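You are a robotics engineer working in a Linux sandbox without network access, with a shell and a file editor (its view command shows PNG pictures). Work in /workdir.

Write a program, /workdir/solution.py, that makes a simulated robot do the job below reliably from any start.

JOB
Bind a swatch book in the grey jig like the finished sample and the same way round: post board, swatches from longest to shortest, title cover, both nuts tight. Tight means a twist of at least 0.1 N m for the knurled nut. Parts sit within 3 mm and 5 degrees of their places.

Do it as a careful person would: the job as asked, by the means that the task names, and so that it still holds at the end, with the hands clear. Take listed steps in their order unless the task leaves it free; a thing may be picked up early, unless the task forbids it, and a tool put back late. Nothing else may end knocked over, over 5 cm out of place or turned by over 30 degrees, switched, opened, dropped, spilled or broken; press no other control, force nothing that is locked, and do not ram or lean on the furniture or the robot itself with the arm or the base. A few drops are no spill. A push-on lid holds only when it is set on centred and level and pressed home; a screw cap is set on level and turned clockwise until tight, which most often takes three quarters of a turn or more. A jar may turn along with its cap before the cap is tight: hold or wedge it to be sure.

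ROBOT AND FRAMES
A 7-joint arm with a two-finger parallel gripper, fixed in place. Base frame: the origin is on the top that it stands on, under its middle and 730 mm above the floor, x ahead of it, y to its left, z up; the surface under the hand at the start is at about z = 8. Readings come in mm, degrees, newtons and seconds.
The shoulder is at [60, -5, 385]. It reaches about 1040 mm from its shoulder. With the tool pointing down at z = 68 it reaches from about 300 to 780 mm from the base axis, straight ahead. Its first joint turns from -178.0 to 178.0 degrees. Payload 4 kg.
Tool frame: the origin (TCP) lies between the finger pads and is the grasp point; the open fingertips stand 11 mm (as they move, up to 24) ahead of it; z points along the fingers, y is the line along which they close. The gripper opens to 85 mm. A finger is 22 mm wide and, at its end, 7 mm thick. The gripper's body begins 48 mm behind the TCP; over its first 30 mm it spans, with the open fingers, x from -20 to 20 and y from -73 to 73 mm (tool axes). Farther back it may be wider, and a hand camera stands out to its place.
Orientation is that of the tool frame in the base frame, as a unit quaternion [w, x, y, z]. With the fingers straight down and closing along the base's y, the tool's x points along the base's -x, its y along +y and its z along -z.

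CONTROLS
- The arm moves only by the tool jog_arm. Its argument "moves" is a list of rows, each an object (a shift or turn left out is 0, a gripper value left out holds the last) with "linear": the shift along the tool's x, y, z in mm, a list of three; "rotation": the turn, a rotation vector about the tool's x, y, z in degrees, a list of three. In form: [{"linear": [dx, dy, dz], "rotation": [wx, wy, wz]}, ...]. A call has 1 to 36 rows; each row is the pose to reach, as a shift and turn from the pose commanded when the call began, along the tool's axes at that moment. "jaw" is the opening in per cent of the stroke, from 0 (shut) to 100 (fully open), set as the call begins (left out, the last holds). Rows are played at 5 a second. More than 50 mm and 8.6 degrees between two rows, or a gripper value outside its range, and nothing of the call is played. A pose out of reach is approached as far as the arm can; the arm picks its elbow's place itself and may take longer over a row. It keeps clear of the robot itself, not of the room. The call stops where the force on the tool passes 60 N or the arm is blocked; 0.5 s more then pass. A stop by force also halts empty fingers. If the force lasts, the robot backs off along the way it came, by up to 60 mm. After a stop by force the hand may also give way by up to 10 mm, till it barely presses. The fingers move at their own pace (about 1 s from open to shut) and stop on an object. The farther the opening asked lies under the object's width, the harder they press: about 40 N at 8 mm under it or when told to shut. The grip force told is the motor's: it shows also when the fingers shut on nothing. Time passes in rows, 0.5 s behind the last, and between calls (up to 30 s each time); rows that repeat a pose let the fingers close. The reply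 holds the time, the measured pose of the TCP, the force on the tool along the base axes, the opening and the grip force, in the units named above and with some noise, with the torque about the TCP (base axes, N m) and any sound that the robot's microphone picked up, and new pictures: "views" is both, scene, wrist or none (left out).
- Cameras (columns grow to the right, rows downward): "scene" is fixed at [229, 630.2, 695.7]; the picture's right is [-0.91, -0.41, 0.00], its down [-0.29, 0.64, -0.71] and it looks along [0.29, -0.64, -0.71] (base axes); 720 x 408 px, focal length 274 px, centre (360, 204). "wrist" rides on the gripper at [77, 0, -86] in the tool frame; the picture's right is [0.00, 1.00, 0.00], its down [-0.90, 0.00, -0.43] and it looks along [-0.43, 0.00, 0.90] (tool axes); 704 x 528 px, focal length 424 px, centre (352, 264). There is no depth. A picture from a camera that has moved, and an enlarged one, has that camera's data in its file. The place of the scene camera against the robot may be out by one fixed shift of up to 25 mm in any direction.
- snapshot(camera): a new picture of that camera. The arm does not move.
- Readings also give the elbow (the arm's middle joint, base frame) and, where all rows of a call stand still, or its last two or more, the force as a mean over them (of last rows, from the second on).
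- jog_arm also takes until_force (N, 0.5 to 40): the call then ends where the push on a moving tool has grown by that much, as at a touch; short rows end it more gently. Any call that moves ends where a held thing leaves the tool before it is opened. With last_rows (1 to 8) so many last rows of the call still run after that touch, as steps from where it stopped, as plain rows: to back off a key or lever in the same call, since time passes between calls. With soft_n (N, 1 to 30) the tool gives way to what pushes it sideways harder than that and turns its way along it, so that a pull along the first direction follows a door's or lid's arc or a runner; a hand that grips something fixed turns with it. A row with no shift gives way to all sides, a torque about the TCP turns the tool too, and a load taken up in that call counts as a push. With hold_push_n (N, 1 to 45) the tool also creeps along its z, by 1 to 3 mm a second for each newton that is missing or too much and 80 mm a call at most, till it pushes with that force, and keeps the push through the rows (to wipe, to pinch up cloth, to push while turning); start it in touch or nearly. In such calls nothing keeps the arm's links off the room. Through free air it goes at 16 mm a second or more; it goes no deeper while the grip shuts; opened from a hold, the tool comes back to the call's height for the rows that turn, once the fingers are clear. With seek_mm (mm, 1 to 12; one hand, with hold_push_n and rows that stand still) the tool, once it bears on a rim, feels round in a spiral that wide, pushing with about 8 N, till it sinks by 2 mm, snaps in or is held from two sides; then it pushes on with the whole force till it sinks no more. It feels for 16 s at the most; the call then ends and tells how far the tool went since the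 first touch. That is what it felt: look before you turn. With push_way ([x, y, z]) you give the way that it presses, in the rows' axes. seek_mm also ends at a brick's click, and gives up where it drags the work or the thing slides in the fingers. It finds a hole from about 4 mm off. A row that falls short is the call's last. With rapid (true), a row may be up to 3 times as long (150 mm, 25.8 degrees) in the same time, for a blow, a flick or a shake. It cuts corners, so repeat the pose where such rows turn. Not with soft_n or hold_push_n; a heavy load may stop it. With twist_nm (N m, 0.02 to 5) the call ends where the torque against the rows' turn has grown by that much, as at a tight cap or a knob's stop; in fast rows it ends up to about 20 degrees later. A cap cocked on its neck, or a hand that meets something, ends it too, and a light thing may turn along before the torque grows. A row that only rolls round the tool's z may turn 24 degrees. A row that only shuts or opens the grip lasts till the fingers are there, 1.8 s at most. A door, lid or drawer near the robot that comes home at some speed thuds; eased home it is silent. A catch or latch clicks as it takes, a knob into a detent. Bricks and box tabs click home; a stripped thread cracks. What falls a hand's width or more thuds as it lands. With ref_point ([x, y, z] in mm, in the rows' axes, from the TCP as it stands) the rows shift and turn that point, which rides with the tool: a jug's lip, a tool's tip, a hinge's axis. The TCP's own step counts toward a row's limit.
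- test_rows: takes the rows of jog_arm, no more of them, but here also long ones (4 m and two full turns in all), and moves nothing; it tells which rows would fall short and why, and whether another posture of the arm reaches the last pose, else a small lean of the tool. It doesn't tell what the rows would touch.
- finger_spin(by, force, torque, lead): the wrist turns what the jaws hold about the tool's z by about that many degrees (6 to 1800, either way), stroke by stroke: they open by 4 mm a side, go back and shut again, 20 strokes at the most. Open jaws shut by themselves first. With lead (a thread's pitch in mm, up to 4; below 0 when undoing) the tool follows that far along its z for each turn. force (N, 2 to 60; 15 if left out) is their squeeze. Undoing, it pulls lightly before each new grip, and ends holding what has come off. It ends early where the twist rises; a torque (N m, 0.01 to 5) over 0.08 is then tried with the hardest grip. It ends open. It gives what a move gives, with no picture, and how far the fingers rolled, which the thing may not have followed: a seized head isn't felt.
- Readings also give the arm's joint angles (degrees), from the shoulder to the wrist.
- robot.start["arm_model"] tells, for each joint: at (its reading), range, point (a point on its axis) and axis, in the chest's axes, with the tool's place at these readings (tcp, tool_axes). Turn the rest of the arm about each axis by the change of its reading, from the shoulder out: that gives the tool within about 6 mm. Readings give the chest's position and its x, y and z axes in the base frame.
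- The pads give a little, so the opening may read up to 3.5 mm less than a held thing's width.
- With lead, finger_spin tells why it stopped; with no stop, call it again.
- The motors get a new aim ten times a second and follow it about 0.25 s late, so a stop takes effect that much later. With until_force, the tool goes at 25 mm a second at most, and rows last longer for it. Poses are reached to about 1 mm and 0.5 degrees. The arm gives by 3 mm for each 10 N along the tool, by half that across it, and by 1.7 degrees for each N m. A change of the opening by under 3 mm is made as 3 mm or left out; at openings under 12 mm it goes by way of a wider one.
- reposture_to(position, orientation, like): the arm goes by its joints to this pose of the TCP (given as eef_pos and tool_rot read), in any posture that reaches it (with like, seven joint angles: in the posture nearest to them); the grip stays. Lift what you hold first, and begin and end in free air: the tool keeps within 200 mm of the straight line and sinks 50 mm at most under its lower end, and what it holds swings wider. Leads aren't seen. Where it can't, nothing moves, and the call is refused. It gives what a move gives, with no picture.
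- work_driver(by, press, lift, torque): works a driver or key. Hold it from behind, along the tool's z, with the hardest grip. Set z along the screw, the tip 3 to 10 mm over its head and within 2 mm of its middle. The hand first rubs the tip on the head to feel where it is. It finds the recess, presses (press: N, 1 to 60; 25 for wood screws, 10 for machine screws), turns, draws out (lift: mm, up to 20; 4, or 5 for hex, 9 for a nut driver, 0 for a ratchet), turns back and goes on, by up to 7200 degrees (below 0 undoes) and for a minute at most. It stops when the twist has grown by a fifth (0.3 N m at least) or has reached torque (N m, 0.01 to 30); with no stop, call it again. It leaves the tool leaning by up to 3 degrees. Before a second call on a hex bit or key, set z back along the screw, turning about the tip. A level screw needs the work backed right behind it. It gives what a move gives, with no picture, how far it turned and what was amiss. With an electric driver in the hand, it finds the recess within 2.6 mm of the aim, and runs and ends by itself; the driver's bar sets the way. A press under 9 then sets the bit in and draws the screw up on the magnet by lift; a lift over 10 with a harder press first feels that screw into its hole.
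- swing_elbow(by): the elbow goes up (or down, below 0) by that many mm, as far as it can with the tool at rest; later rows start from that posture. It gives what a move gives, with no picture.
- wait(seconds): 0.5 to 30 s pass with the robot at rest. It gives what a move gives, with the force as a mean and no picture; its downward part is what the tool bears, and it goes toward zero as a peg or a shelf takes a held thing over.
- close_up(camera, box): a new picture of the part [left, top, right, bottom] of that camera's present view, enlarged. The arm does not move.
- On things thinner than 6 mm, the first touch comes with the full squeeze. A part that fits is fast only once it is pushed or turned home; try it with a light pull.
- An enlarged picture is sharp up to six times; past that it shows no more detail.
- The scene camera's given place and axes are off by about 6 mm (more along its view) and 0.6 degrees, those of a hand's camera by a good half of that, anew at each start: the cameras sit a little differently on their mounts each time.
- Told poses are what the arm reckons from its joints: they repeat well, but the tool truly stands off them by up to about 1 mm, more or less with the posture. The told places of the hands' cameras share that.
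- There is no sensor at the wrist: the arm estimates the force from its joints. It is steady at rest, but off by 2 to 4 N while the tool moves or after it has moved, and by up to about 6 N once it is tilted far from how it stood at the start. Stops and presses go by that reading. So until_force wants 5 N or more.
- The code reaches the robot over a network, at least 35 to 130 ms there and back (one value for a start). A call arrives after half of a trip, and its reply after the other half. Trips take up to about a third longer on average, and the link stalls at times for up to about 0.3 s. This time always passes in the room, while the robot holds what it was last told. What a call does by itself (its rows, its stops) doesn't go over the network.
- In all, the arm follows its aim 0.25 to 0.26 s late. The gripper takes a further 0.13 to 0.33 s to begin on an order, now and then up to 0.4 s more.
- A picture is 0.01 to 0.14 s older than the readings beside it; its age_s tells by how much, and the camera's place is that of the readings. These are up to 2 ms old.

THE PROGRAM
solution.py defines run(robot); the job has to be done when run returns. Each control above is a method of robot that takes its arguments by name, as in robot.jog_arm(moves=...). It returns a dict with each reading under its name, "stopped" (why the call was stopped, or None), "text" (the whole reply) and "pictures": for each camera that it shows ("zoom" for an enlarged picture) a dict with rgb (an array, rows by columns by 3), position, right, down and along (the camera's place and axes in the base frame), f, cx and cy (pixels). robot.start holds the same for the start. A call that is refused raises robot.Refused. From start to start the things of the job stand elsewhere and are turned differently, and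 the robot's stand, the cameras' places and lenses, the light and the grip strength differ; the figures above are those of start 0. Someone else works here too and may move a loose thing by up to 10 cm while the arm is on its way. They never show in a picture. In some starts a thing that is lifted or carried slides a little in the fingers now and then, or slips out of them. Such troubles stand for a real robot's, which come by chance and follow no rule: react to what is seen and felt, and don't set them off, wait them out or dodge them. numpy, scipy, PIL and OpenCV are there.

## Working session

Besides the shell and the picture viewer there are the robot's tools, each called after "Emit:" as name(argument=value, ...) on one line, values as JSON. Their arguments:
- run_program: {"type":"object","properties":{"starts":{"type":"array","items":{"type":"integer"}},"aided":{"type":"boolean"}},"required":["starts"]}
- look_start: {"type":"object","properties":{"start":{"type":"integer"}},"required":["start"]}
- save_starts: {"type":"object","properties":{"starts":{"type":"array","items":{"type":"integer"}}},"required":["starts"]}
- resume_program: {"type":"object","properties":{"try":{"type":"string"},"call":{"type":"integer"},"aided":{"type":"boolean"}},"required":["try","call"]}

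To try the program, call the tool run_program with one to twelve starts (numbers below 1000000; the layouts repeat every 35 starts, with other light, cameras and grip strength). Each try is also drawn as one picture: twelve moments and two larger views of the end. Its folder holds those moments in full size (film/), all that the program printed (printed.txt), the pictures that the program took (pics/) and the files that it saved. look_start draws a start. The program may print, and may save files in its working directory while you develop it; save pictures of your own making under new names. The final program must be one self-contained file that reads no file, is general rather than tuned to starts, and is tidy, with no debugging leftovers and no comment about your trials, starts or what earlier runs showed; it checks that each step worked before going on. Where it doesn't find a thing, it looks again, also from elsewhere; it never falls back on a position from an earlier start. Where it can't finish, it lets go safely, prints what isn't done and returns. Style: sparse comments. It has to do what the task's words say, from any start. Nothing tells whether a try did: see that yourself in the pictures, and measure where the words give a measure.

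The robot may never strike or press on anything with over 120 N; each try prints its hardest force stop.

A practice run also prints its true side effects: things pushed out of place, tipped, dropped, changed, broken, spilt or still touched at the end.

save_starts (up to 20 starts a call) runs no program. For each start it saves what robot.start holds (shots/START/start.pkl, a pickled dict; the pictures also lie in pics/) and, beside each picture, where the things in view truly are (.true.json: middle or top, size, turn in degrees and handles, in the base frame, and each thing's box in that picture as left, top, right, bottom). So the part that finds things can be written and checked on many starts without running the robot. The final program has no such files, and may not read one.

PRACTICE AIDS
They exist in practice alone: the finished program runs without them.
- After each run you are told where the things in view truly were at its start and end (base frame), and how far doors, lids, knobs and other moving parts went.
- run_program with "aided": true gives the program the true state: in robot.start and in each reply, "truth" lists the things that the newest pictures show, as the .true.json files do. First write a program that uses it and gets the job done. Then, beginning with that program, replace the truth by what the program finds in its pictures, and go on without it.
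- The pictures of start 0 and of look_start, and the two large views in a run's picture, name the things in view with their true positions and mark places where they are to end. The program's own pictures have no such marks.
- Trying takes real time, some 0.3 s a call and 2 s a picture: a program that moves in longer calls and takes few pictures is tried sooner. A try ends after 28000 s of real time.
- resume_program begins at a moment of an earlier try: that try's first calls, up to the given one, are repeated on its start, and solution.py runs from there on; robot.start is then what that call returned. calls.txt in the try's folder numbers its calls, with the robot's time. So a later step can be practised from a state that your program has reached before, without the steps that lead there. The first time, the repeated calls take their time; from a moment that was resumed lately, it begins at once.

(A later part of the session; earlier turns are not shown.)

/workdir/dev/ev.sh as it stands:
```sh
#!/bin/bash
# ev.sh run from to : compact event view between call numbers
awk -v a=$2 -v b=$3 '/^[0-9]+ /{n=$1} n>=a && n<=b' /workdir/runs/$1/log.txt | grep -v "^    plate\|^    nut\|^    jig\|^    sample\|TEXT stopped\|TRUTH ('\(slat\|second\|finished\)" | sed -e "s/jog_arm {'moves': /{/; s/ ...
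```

View /tmp/m.png

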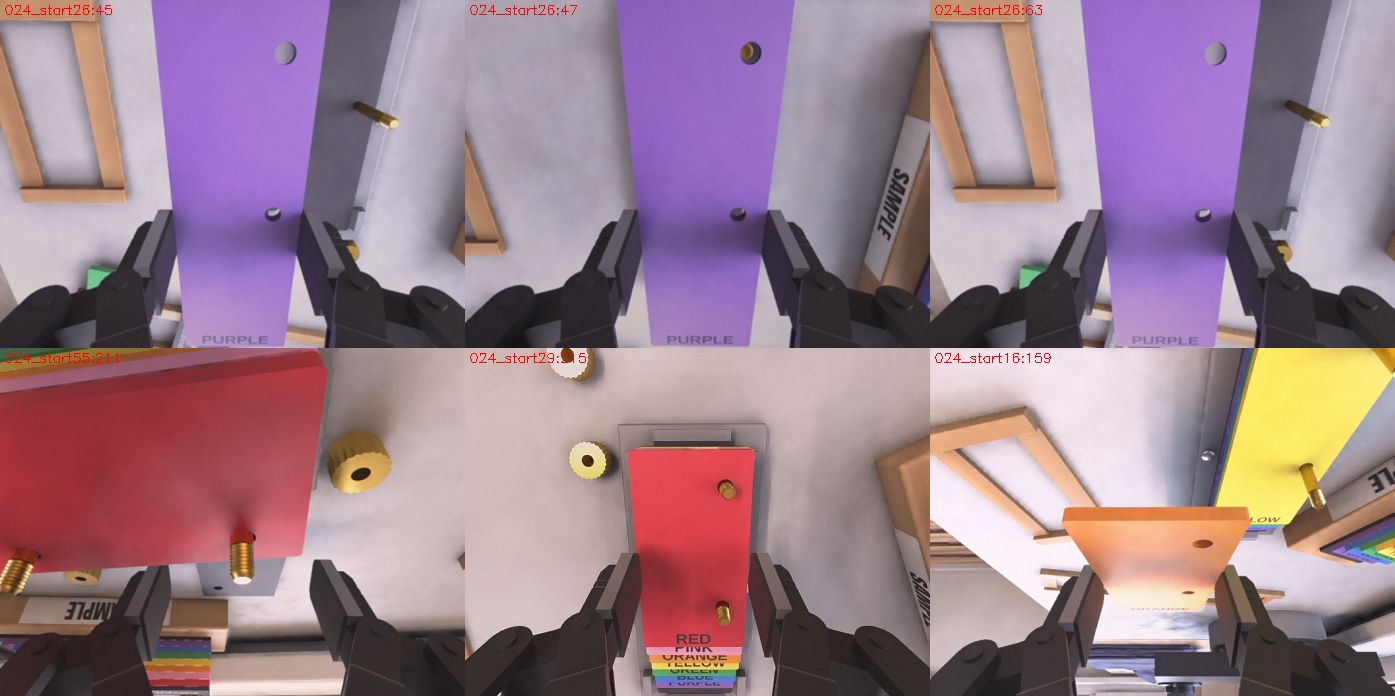

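```bash
cd /workdir && bash dev/ev.sh 024_start21 226 340 "T ('post\|T ('title\|T ('paper\|nuts seen$" | sed -e 's/ F \[[^]]*\]//' | cut -c1-170 | head -150
```

```text
226 {2} [569.8, 27.6, 85.7] w 0.0 17.0 
227 {10, uf: 12.0} [570.7, 27.6, 68.7] w 0.0 11.3 
## pressed -0.483330883073549
228 {2} [570.1, 28, 110.2] w 0.0 17.4 
229 {5, jaw: 100, V} [570.3, 40.3, 143.3] w 84.8 0.1 
## seated title cover [ 0.52 -0.48 1.14 0.37 -1.74 -0.35] 0.83
## nut take [604.44 104.69 26.35 180. 0. 61.37] 0.5
230 {12, jaw: 77.5, V} [604.5, 104.4, 136.5] w 66.0 0.1 
## hover nut [604.34 104.92 5.61 -0. 0. 0. ] 0.94
## nut take [604.34 104.92 26.49 180. 0. 61.4 ] 0.5
231 {3, jaw: 42.3} [604.2, 105.2, 85.9] w 35.9 0.0 
232 {4, V} [604.9, 105.4, 54.7] w 35.9 0.0 
## close nut [604.2 105.08 6.02 -0.01 0. 0. ] 0.94
233 {3, jaw: 35.2} [604.8, 105.5, 52.2] w 29.9 0.0 
234 {11, uf: 6.0} [603.4, 104.9, 26.7] w 29.9 0.0 
235 {5, jaw: 16.3} [603.4, 104.8, 26.9] w 19.5 20.6 
236 {4} [603.8, 104.6, 47.2] w 19.5 20.9 
## yaw [601.37 25.29 56.9 0. 0. -0.02] 0.0
237 {17, V} [600.8, 25.9, 110.7] w 19.5 20.7 
 T ('knurled nut', (20, 19, 11)) ([601, 26, 89], 66, 0, [84, 95])
## held nut [ -0.84 -0.04 20.43 -179.8 0.12 -0.22] 0.83
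## posts [ 1.02 -0.52 0. 0. 0. 0.04] 0.78 [-0.08 -0.36 0. -0. 0. 0. ] 0.86 32
238 {5, V} [600.2, 25.1, 85.1] w 19.5 20.8 
 T ('knurled nut', (20, 19, 11)) ([408, -159, 6], -46, 0, [0, 11])
 T ('knurled nut', (20, 19, 11)) ([600, 25, 64], 66, 0, [58, 69])
## held nut [ -0.9 -0.13 20.41 -179.8 0.03 -0.22] 0.91
239 {2} [600.8, 25.2, 81.7] w 19.5 20.4 
240 {8, uf: 6.0} [600.7, 24.6, 78.1] w 19.2 21.0 stopped in row 8: force
241 {4, V} [600.7, 24.6, 78.1] w 19.2 21.2 
 T ('knurled nut', (20, 19, 11)) ([601, 25, 57], 69, 0, [51, 62])
## held nut [ -1.07 -0.12 20.7 -179.8 -0.21 -0.22] 0.88
## nut at [ 0.36 -0.34 0.5 -0.11 0.22 0.01]
242 {5, jaw: 39.9} [600.7, 24.6, 78.1] w 34.3 0.0 
243 {2} [600.7, 24.7, 93] w 34.3 0.0 
244 {1} [600.3, 24.6, 99.8] w 34.3 0.2 
245 {3, jaw: 39.9} [601.5, 24.3, 100.1] w 34.3 0.1 
246 {1} [601.8, 24.3, 91.9] w 34.3 0.1 
247 {8, uf: 6.0} [601.7, 24.8, 78] w 34.3 0.0 
248 finger_spin {'by': 1800, 'force': 15, 'torque': 0.2, 'lead': 1.0} [601.1, 25.1, 75.6] w 30.4 0.1 
 TEXT fingers rolled: 920.0 | strokes: 6
249 finger_spin {'by': 1800, 'force': 15, 'torque': 0.2, 'lead': 1.0} [600.6, 24.9, 73.7] w 29.6 0.0 
 TEXT fingers rolled: 900.0 | strokes: 6
250 finger_spin {'by': 1800, 'force': 15, 'torque': 0.2, 'lead': 1.0} [599.7, 25.2, 73.5] w 29.9 0.1 
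 TEXT fingers rolled: 720.0 | strokes: 7
251 finger_spin {'by': 1800, 'force': 15, 'torque': 0.2, 'lead': 1.0} [599.9, 25.1, 73.5] w 30.7 0.1 
 TEXT fingers rolled: 720.0 | strokes: 5
252 finger_spin {'by': 1800, 'force': 15, 'torque': 0.2, 'lead': 1.0} [600, 24.9, 73.5] w 30.7 0.1 
 TEXT fingers rolled: 541.0 | strokes: 6
253 {4, jaw: 39.9} [599.8, 24.7, 73.4] w 33.5 0.1 
254 {2} [599.5, 25, 88.2] w 33.5 0.1 
255 {1} [599.6, 24.6, 104.7] w 33.5 0.1 
256 {22, jaw: 70.4} [567.8, 25.6, 110.5] w 59.5 0.0 
257 {11, jaw: 70.4, V} [556.4, 25.6, 111.7] w 59.5 0.2 
 T ('knurled nut', (20, 19, 11)) ([408, -159, 6], -46, 0, [0, 11])
 T ('knurled nut', (20, 19, 11)) ([601, 25, 51], 63, 0, [45, 56])
258 {5, jaw: 70.4, V} [600.8, 24.9, 112.6] w 59.5 0.0 
## screwed [-0.13 -0.42 0.23 0.03 0.09 -0. ] 0.91
259 {3, jaw: 39.9} [600.6, 24.5, 93.8] w 33.5 0.1 
260 {1} [600.6, 24.7, 85.1] w 33.5 0.1 
261 {8, uf: 6.0} [601.2, 24.4, 71.8] w 33.5 0.2 
262 finger_spin {'by': 1800, 'force': 15, 'torque': 0.2, 'lead': 1.0} [601.1, 25.6, 71.1] w 30.7 0.0 
 TEXT fingers rolled: 920.0 | strokes: 6
263 finger_spin {'by': 1800, 'force': 15, 'torque': 0.2, 'lead': 1.0} [602.6, 24.4, 71.2] w 29.6 0.1 
 TEXT fingers rolled: 540.0 | strokes: 5
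264 {4, jaw: 39.9} [602.6, 24.4, 71.2] w 33.5 0.2 
265 {2} [602, 25.1, 85.7] w 33.5 0.0 
266 {1} [602.3, 24.5, 104.6] w 33.5 0.0 
267 {23, jaw: 70.4} [566.1, 25.3, 111.4] w 59.5 0.1 
268 {10, jaw: 70.4, V} [556.3, 25.9, 112.5] w 59.5 0.0 
 T ('knurled nut', (20, 19, 11)) ([601, 25, 51], 60, 0, [45, 56])
269 {5, jaw: 70.4, V} [600.7, 25.3, 113] w 59.5 0.1 
 T ('knurled nut', (20, 19, 11)) ([408, -159, 6], -46, 0, [0, 11])
## screwed [-0.13 -0.5 -0.45 -0.07 0.04 0. ] 0.83
270 {3, jaw: 39.9} [600.8, 25.2, 93.7] w 33.5 0.1 
271 {1} [600.6, 25, 85.4] w 33.5 0.1 
272 {8, uf: 6.0} [601.5, 24.9, 71.2] w 33.5 0.1 
273 finger_spin {'by': -1800, 'force': 15, 'torque': 1, 'lead': -1.0} [600.2, 25.2, 74.3] w 31.2 0.0 
 TEXT fingers rolled: -511.0 | strokes: 7
274 finger_spin {'by': -1800, 'force': 15, 'torque': 1, 'lead': -1.0} [600.6, 22.5, 84.7] w 0.0 17.4 the grip shut on nothing
 TEXT fingers rolled: -590.0 | strokes: 4 | stopped: the grip shut on nothing
275 finger_spin {'by': -1800, 'force': 15, 'torque': 1, 'lead': -1.0} [600.5, 22.6, 84.6] w 0.0 17.2 the jaws are shut, and hold no
 TEXT fingers rolled: 0.0 | strokes: 0 | stopped: the jaws are shut, and hold nothing
276 finger_spin {'by': -1800, 'force': 15, 'torque': 1, 'lead': -1.0} [600.5, 22.6, 84.6] w 0.0 16.8 the jaws are shut, and hold no
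 TEXT fingers rolled: 0.0 | strokes: 0 | stopped: the jaws are shut, and hold nothing
277 finger_spin {'by': -1800, 'force': 15, 'torque': 1, 'lead': -1.0} [600.5, 22.6, 84.6] w 0.0 16.9 the jaws are shut, and hold nothi
 TEXT fingers rolled: 0.0 | strokes: 0 | stopped: the jaws are shut, and hold nothing
## TROUBLE (0,) the nut does not come off the post
278 {22} [601.1, 22.2, 93.2] w 0.0 16.8 
279 {22} [600.2, 22, 100.8] w 0.0 17.1 
280 {10} [600.9, 22.6, 105.2] w 0.0 16.8 
281 {2} [600.7, 22.8, 136] w 0.0 17.1 
282 {23, jaw: 70.4} [558.1, 24.7, 113.6] w 60.3 0.0 
283 {4, jaw: 70.4, V} [556.3, 24.9, 112.6] w 60.3 0.0 
 T ('knurled nut', (20, 19, 11)) ([601, 25, 51], 64, 0, [45, 56])
284 {5, jaw: 70.4, V} [601.6, 25.2, 112.9] w 60.3 0.0 
## screwed [-0.32 -0.03 0.2 0.08 0.1 0. ] 0.9
285 {3, jaw: 39.9} [601.2, 25.1, 94.3] w 34.3 0.0 
286 {1} [600.6, 25.6, 86.1] w 34.3 0.1 
287 {8, uf: 6.0} [601.1, 24.9, 72.2] w 34.3 0.1 
288 finger_spin {'by': 1800, 'force': 15, 'torque': 0.2, 'lead': 1.0} [600.5, 25.2, 72] w 30.7 0.0 
 TEXT fingers rolled: 740.0 | strokes: 7
289 finger_spin {'by': 1800, 'force': 15, 'torque': 0.2, 'lead': 1.0} [600.1, 24.7, 71.8] w 30.4 0.2 
 TEXT fingers rolled: 720.0 | strokes: 5
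290 {4, jaw: 39.9} [600, 24.7, 71.8] w 33.5 0.1 
291 {2} [599.9, 24, 87.1] w 33.5 0.0 
292 {1} [600, 23.8, 105.7] w 33.5 0.1 
293 {23, jaw: 70.4} [566.7, 24.4, 111.5] w 60.3 0.1 
294 {10, jaw: 70.4, V} [556.4, 24, 113.2] w 60.3 0.0 
 T ('knurled nut', (20, 19, 11)) ([601, 25, 51], 60, 0, [45, 56])
295 {5, jaw: 70.4, V} [601.3, 24.9, 113.1] w 60.3 0.0 
 T ('knurled nut', (20, 19, 11)) ([408, -159, 6], -46, 0, [0, 11])
## screwed [-0.16 -0.49 0.39 -0.03 0.12 0. ] 0.92
296 {3, jaw: 39.9} [600.6, 24.5, 94] w 33.5 0.0 
297 {1} [600.7, 24.5, 86.1] w 33.5 0.0 
298 {8, uf: 6.0} [601.4, 24.8, 72.3] w 33.5 0.1 
299 finger_spin {'by': 1800, 'force': 15, 'torque': 0.2, 'lead': 1.0} [601.5, 25.4, 72.8] w 30.7 0.0 
 TEXT fingers rolled: 474.0 | strokes: 6
300 finger_spin {'by': 1800, 'force': 15, 'torque': 0.2, 'lead': 1.0} [601.3, 24.9, 73] w 30.4 0.0 
 TEXT fingers rolled: 800.0 | strokes: 5
301 {4, jaw: 39.9} [601.3, 24.9, 73] w 34.3 0.0 
302 {2} [600.7, 24.8, 88] w 34.3 0.1 
303 {1} [601.4, 24.6, 104.9] w 34.3 0.1 
304 {23, jaw: 70.4} [566.1, 24.8, 111.4] w 60.3 0.3 
305 {10, jaw: 70.4, V} [555.7, 25.8, 113.2] w 60.3 0.1 
 T ('knurled nut', (20, 19, 11)) ([601, 25, 51], 58, 0, [45, 56])
306 {5, jaw: 70.4, V} [600.4, 25, 112.6] w 60.3 0.1 
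## screwed [-0.22 -0.57 0.32 -0.02 0.08 -0. ] 0.9
307 {3, jaw: 39.9} [600.8, 24.6, 93.9] w 34.3 0.0 
308 {1} [600.5, 24.1, 85.4] w 34.3 0.1 
309 {8, uf: 6.0} [601.4, 24.9, 71.5] w 34.3 0.0 
310 finger_spin {'by': -1800, 'force': 15, 'torque': 1, 'lead': -1.0} [602.7, 25, 74] w 30.4 0.0 
 TEXT fingers rolled: -740.0 | strokes: 6
311 finger_spin {'by': -1800, 'force': 15, 'torque': 1, 'lead': -1.0} [601.6, 25.1, 77.6] w 29.9 0.2 
 TEXT fingers rolled: -737.0 | strokes: 6
312 finger_spin {'by': -1800, 'force': 15, 'torque': 1, 'lead': -1.0} [604.2, 24.9, 81.9] w 0.0 17.2 the grip shut on nothing
 TEXT fingers rolled: -151.0 | strokes: 2 | stopped: the grip shut on nothing
313 finger_spin {'by': -1800, 'force': 15, 'torque': 1, 'lead': -1.0} [604.3, 24.8, 82.1] w 0.0 17.5 the jaws are shut, and hold nothi
 TEXT fingers rolled: 0.0 | strokes: 0 | stopped: the jaws are shut, and hold nothing
314 finger_spin {'by': -1800, 'force': 15, 'torque': 1, 'lead': -1.0} [604.3, 24.8, 82.2] w 0.0 17.1 the jaws are shut, and hold nothing
 TEXT fingers rolled: 0.0 | strokes: 0 | stopped: the jaws are shut, and hold nothing
## TROUBLE (0,) the nut does not come off the post
315 {2} [604, 25.2, 102.1] w 0.0 17.4 
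316 {2} [604.3, 24.9, 134.7] w 0.0 17.3 
317 {21, jaw: 70.4, V} [556.6, 25.4, 113.1] w 59.5 0.0 
 T ('knurled nut', (20, 19, 11)) ([601, 25, 51], 64, 0, [45, 56])
318 {5, jaw: 70.4, V} [601.2, 24.9, 113.1] w 59.5 0.0 
 T ('knurled nut', (20, 19, 11)) ([408, -159, 6], -46, 0, [0, 11])
## screwed [ 0.3 0.04 0.21 -0.07 0.16 -0. ] 0.9
319 {3, jaw: 39.9} [602, 25.5, 93.9] w 33.5 0.0 
320 {1} [601.5, 25.7, 85.5] w 33.5 0.2 
```

```bash
cd /workdir; wc -l src/*; cat src/a_head.py src/b_shapes.py; ls runs | tail -15
```

```text
  188 src/a_head.py
  171 src/b_shapes.py
  248 src/c_view.py
  348 src/d_find.py
  170 src/e_arm.py
  228 src/f_bench.py
  736 src/g_job.py
 2089 total
"""Binds the swatch book: post board into the jig, swatches, title cover, two nuts.

Lengths are in mm and angles in degrees. A flat part's frame lies on its underside, midway
between its holes or posts, with x towards the bound end (the head). A nut's frame lies in its
middle, with z along its hole. A grip is the tool's pose in the frame of the thing held.
"""
from contextlib import suppress
from itertools import product

import cv2
import numpy as np
from numpy.linalg import inv, norm
from scipy.spatial.transform import Rotation

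WIDTH = 54.0
HEAD = 47.0
PINS = np.array([[31.0, -15.0], [-31.0, -15.0]])
HOLE_R = 3.2
POST_R = 3.0
POST_TOP = 46.0
NUT_R = 9.68
NUT_H = 11.0
REST_TOP = 8.0
JIG_TOP = 8.0
SAMPLE_BASE = 25.0

# Length and thickness, in the order of binding.
PLATES = {
    "post board": (174.0, 3.0),
    "purple swatch": (164.0, 4.5),
    "blue swatch": (154.0, 4.5),
    "green swatch": (144.0, 4.5),
    "yellow swatch": (134.0, 4.5),
    "orange swatch": (124.0, 4.5),
    "pink swatch": (114.0, 4.5),
    "red swatch": (104.0, 4.5),
    "title cover": (94.0, 3.0),
}
BOARD, *SWATCHES, COVER = PLATES
LEVEL = dict(zip(PLATES, np.cumsum([0.0] + [t for _, t in PLATES.values()])))
BOOK_TOP = LEVEL[COVER] + PLATES[COVER][1]
# Hue, its spread, and the least saturation that is left in full sun.
COLOURS = {
    "purple swatch": (-88, 25, 0.2),
    "blue swatch": (-143, 22, 0.25),
    "green swatch": (134, 28, 0.2),
    "yellow swatch": (65, 22, 0.0),
    "orange swatch": (45, 22, 0.12),
    "pink swatch": (-35, 30, 0.0),
    "red swatch": (-3, 15, 0.35),
}
UP = np.array([0.0, 0.0, 1.0])


class Trouble(Exception):
    """A step did not work."""


# ---------------------------------------------------------------- geometry

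def turn(axis, degrees):
    return Rotation.from_euler(axis, degrees, degrees=True).as_matrix()


def frame(position=(0, 0, 0), rotation=None):
    T = np.eye(4)
    T[:3, 3] = position
    if rotation is not None:
        T[:3, :3] = rotation
    return T


def flat(x, y, z, yaw):
    return frame((x, y, z), turn("z", yaw))


def apply(T, points):
    return np.asarray(points, float) @ T[:3, :3].T + T[:3, 3]


def nudged(T, step):
    """T shifted and turned (radians) along its own axes."""
    return T @ frame(step[:3], Rotation.from_rotvec(step[3:]).as_matrix())


def offset(A, B):
    """The step that takes A to B."""
    D = inv(A) @ B
    return np.r_[D[:3, 3], Rotation.from_matrix(D[:3, :3]).as_rotvec()]


def apart(A, B):
    step = offset(A, B)
    return norm(step[:3]), np.degrees(norm(step[3:]))


def yaw_of(T):
    return np.degrees(np.arctan2(T[1, 0], T[0, 0]))


def tilt_of(T):
    return np.degrees(np.arccos(min(1.0, abs(T[2, 2]))))


def levelled(T, z):
    return flat(*T[:2, 3], z, yaw_of(T))


def wrap(degrees):
    return (degrees + 180.0) % 360.0 - 180.0


def unit(v):
    v = np.asarray(v, float)
    return v / (norm(v, axis=-1, keepdims=True) + 1e-12)


def grid(*axes):
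    return np.stack(np.meshgrid(*axes, indexing="ij"), -1).reshape(-1, len(axes)).astype(float)


def ring(radius, count):
    a = np.arange(count) * 2 * np.pi / count
    return radius * np.c_[np.cos(a), np.sin(a), np.zeros(count)]


def cheapest(options, surcharge):
    """The best of the (cost, thing) options, once the slow, never negative surcharge is added."""
    best = (np.inf, None)
    for cost, thing in sorted(options, key=lambda option: option[0]):
        if cost >= best[0]:
            break
        cost += surcharge(thing)
        best = (cost, thing) if cost < best[0] else best
    return best


def tip_ahead(opening):
    """How far the fingertips stand ahead of the TCP."""
    return np.sqrt(57.0 ** 2 - (opening / 2 - 6) ** 2) - 33.0


def finger_boxes(opening):
    """Boxes in the tool frame that enclose the finger on the +y side."""
    y, z = opening / 2, tip_ahead(opening)
    return [((-11, y, z - 38), (11, y + 7.5, z)),
            ((-11, y + 5, z - 38), (11, y + 16, z - 12)),
            ((-18, y + 2, z - 62), (18, y + 25, z - 38)),
            ((-19, y - 3, z - 85), (19, y + 30, z - 55)),
            ((-14, y + 20, z - 95), (14, y + 45, z - 48)),
            ((-14, y + 20, z - 100), (14, 85, z - 62))]


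def hand_points(opening):
    """Points on the lower side of the fingers, the gripper's body and the camera."""
    boxes = [(low, high, 4.0) for low, high in finger_boxes(opening)[:2]]
    boxes += [(low, high, 8.0) for low, high in finger_boxes(opening)[2:4]]
    boxes += [((-20, 0, -78), (20, opening / 2 + 30, -48), 8.0), ((-62, 0, -130), (45, 45, -80), 14.0),
              ((60, 0, -125), (105, 20, -82), 14.0)]
    points = np.vstack([grid(*[np.linspace(a, b, int((b - a) / step) + 2) for a, b in zip(low[:2], high[:2])],
                             np.linspace(high[2] - 3 * step, high[2], 3)) for low, high, step in boxes])
    return np.vstack([points, points * (1, -1, 1)])


def clearance(points, solids):
    """The least distance from the points to the boxes, each given as (frame, low, high)."""
    least = 1e3
    for T, low, high in solids:
        local = apply(inv(T), points)
        gap = np.maximum(np.asarray(low) - local, local - high)
        least = min(least, (norm(np.maximum(gap, 0), axis=1) + np.minimum(gap.max(1), 0)).min())
    return least


def hidden(eye, points, solids):
    """Which points lie behind one of the boxes."""
    out = np.zeros(len(points), bool)
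    for T, low, high in solids:
        back = inv(T)
        start = apply(back, points)
        way = apply(back, eye) - start
        way[abs(way) < 1e-9] = 1e-9
        a, b = (np.asarray(low) - start) / way, (np.asarray(high) - start) / way
        enter, leave = np.minimum(a, b).max(1), np.maximum(a, b).min(1)
        out |= (leave > enter) & (leave > 0) & (enter < 1)
    return out


# ---------------------------------------------------------------- shapes

class Shape:
    """A rigid thing's edges: sample points, each with its tangent and its two faces.

    A face is given as its normal times its extent away from the edge.
    """

    def __init__(self):
        self.rows = np.zeros((0, 12))
        self.tags = np.zeros(0, "U8")
        self.rods = []
        self.boxes = []

    def add(self, tag, *columns):
        rows = np.hstack(np.broadcast_arrays(*[np.asarray(c, float) for c in columns]))
        self.rows = np.vstack([self.rows, rows])
        self.tags = np.r_[self.tags, [tag] * len(rows)]

    def line(self, tag, a, b, face, other, step=3.0, inset=2.5):
        a, b = np.array(a, float), np.array(b, float)
        length = norm(b - a)
        t = np.linspace(inset, length - inset, max(2, int(length / step))) / length
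        self.add(tag, a + t[:, None] * (b - a), unit(b - a), face, other)

    def circle(self, tag, centre, radius, count, face, other):
        """Faces are given as (outward, upward) parts."""
        out = ring(1.0, count)
        self.add(tag, np.asarray(centre) + radius * out, np.cross(UP, out),
                 face[0] * out + face[1] * UP, other[0] * out + other[1] * UP)

    def slab(self, x0, x1, half, z0, z1, tag=None):
        sides = [("head", (x1, -half), (x1, half), (1, 0, 0), 2.0),
                 ("tail", (x0, -half), (x0, half), (-1, 0, 0), 2.0),
                 ("left", (x0, half), (x1, half), (0, 1, 0), 3.0),
                 ("right", (x0, -half), (x1, -half), (0, -1, 0), 3.0)]
        for name, a, b, out, step in sides:
            for z, face in ((z1, 40 * UP), (z0, -40 * UP)):
                self.line(tag or name, (*a, z), (*b, z), face, (z1 - z0) * np.array(out), step)
        self.boxes.append(((x0 + 0.3, 0.3 - half, z0 + 0.3), (x1 - 0.3, half - 0.3, z1 - 0.3)))

    def posts(self, foot):
        for x, y in PINS:
            self.rods.append(((x, y), POST_R, foot + 2, POST_TOP - 2.5))
            self.circle("post", (x, y, POST_TOP - 1.8), POST_R, 24, (0.43, 0.25), (0.5, 0))
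            self.circle("post", (x, y, POST_TOP), 2.0, 16, (0, 4), (0.43, 0.25))

    def solids(self, T):
        return [(T, low, high) for low, high in self.boxes]

    def rod_solids(self, T, margin=1.0):
        return [(T, (x - r - margin, y - r - margin, z0 - 2), (x + r + margin, y + r + margin, z1 + 3))
                for (x, y), r, z0, z1 in self.rods]

    def seen_from(self, eye, focal):
        """Points, tangents, weights and tags of the edges that show from eye."""
        points, tangents = self.rows[:, :3], self.rows[:, 3:6]
        ray = eye - points
        scale = focal / (ray ** 2).sum(1)
        widths = np.c_[(ray * self.rows[:, 6:9]).sum(1), (ray * self.rows[:, 9:]).sum(1)] * scale[:, None]
        narrow, wide = widths.min(1), widths.max(1)
        # An edge is blurred by the next one where the face between them is a few pixels wide.
        weight = np.where(narrow <= 0, np.where(wide > 2.5, 1.0, 0.4) * (wide > 0), 0.5 * (narrow > 3.0))
        tags = self.tags
        behind = hidden(eye, points, self.rod_solids(np.eye(4)))
        weight[behind & (tags != "post") & (tags != "rim") & (tags != "hole")] = 0
        for centre, radius, z0, z1 in self.rods:
            way = eye[:2] - centre
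            if norm(way) < 2 * radius:
                continue
            count = int(min(14, (z1 - z0) * norm(way) * focal / norm(eye - (*centre, z1)) ** 2 / 2))
            for side in (1, -1):
                angle = np.arctan2(way[1], way[0]) + side * np.arccos(radius / norm(way))
                foot = np.asarray(centre) + radius * np.array([np.cos(angle), np.sin(angle)])
                points = np.vstack([points, np.c_[np.tile(foot, (count, 1)), np.linspace(z0, z1, count)]])
                tangents = np.vstack([tangents, np.tile(UP, (count, 1))])
                weight = np.r_[weight, np.ones(count)]
                tags = np.r_[tags, np.full(count, "post")]
        keep = weight > 0
        keep[keep] = ~hidden(eye, points[keep], self.solids(np.eye(4)))
        return points[keep], tangents[keep], weight[keep], tags[keep]


def plate_shape(name, side=1):
    """A swatch that lies face down (side -1) is taken as one with mirrored holes."""
    length, thickness = PLATES[name]
    shape = Shape()
    shape.slab(HEAD - length, HEAD, WIDTH / 2, 0, thickness)
    if name == BOARD:
        shape.posts(thickness)
    else:
        for x, y in PINS:
            shape.circle("hole", (x, side * y, thickness), HOLE_R, 16, (0, 10), (0, -1))
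    return shape


def book_shape(top):
    """The book as far as it is stacked, up to and including the plate named."""
    shape = Shape()
    for name, (length, thickness) in PLATES.items():
        shape.slab(HEAD - length, HEAD, WIDTH / 2, LEVEL[name], LEVEL[name] + thickness,
                   None if name == top else "below")
        if name == top:
            shape.posts(LEVEL[name] + thickness)
            return shape


def nut_shape():
    shape = Shape()
    for side in (1, -1):
        shape.circle("rim", (0, 0, side * NUT_H / 2), NUT_R, 48, (0, 6 * side), (NUT_H, 0))
        shape.circle("hole", (0, 0, side * NUT_H / 2), HOLE_R, 32, (0, 6 * side), (0, 0))
    shape.rods.append(((0, 0), NUT_R + 0.2, 1 - NUT_H / 2, NUT_H / 2 - 1))
    return shape


def posts_shape(top):
    shape = Shape()
    shape.posts(LEVEL[top] + PLATES[top][1])
    return shape


def jig_shape():
    """The jig's frame lies on the table under its middle."""
    shape = Shape()
    shape.slab(-98, 98, 39.3, 0, JIG_TOP, "plate")
    stops = [(flat(0, 0, 0, yaw), 87.2, 20.0) for yaw in (0, 180)]
    stops += [(flat(x, 0, 0, yaw), 27.3, 9.0) for x in (-75.8, 75.8) for yaw in (90, -90)]
    for T, inner, half in stops:
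        section = np.array([(inner, JIG_TOP), (inner, 10.6), (inner + 3.2, 14.8),
                            (inner + 8.4, 14.8), (inner + 8.4, JIG_TOP)])
        sides = np.diff(section, axis=0)
        faces = np.c_[-sides[:, 1], np.zeros(4), sides[:, 0]]
        stop = Shape()
        for k in (1, 2, 3):
            x, z = section[k]
            stop.line("stop", (x, -half, z), (x, half, z), faces[k - 1], faces[k], 2.0, 1.0)
        for y in (-half, half):
            for k in (1, 2):
                a, b = section[k], section[k + 1]
                stop.line("stop", (a[0], y, a[1]), (b[0], y, b[1]), 18 * unit(faces[k]),
                          (0, 6 * np.sign(y), 0), 1.5, 1.0)
        shape.add("stop", apply(T, stop.rows[:, :3]),
                  *[stop.rows[:, k:k + 3] @ T[:3, :3].T for k in (3, 6, 9)])
        corners = apply(T, [(inner + 3.5, 0.3 - half, JIG_TOP), (inner + 8.1, half - 0.3, 14.5)])
        shape.boxes.append((corners.min(0), corners.max(0)))
    return shape


SHAPES = {name: plate_shape(name) for name in PLATES}
BACKS = {name: plate_shape(name, -1 if name in SWATCHES else 1) for name in PLATES}
BOOKS = {name: book_shape(name) for name in PLATES}
POSTS = {name: posts_shape(name) for name in PLATES}
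NUT = nut_shape()
JIG = jig_shape()
BOARD_IN_JIG = frame((PLATES[BOARD][0] / 2 - HEAD, 0, JIG_TOP))
TABLE = (np.eye(4), (-2e3, -2e3, -100), (2e3, 2e3, 0))


def nut_solid(T):
    return T, (-10, -10, -NUT_H / 2), (10, 10, NUT_H / 2)


def sample_solids(T):
    """The sample's frame is that of its post board."""
    return [(T, (-143, -45, -SAMPLE_BASE), (63, 45, 1)),
            (T, (-130, -30, 0), (50, 30, 22)),
            (T, (-92, -30, 0), (50, 30, BOOK_TOP + 1)),
            (T, (-44, -28, 0), (44, -2, BOOK_TOP + NUT_H + 2))]


023_start19
023_start2
023_start20
024_start16
024_start21
024_start22
024_start23
024_start24
024_start25
024_start26
024_start27
024_start29
024_start34
024_start51
024_start55
```

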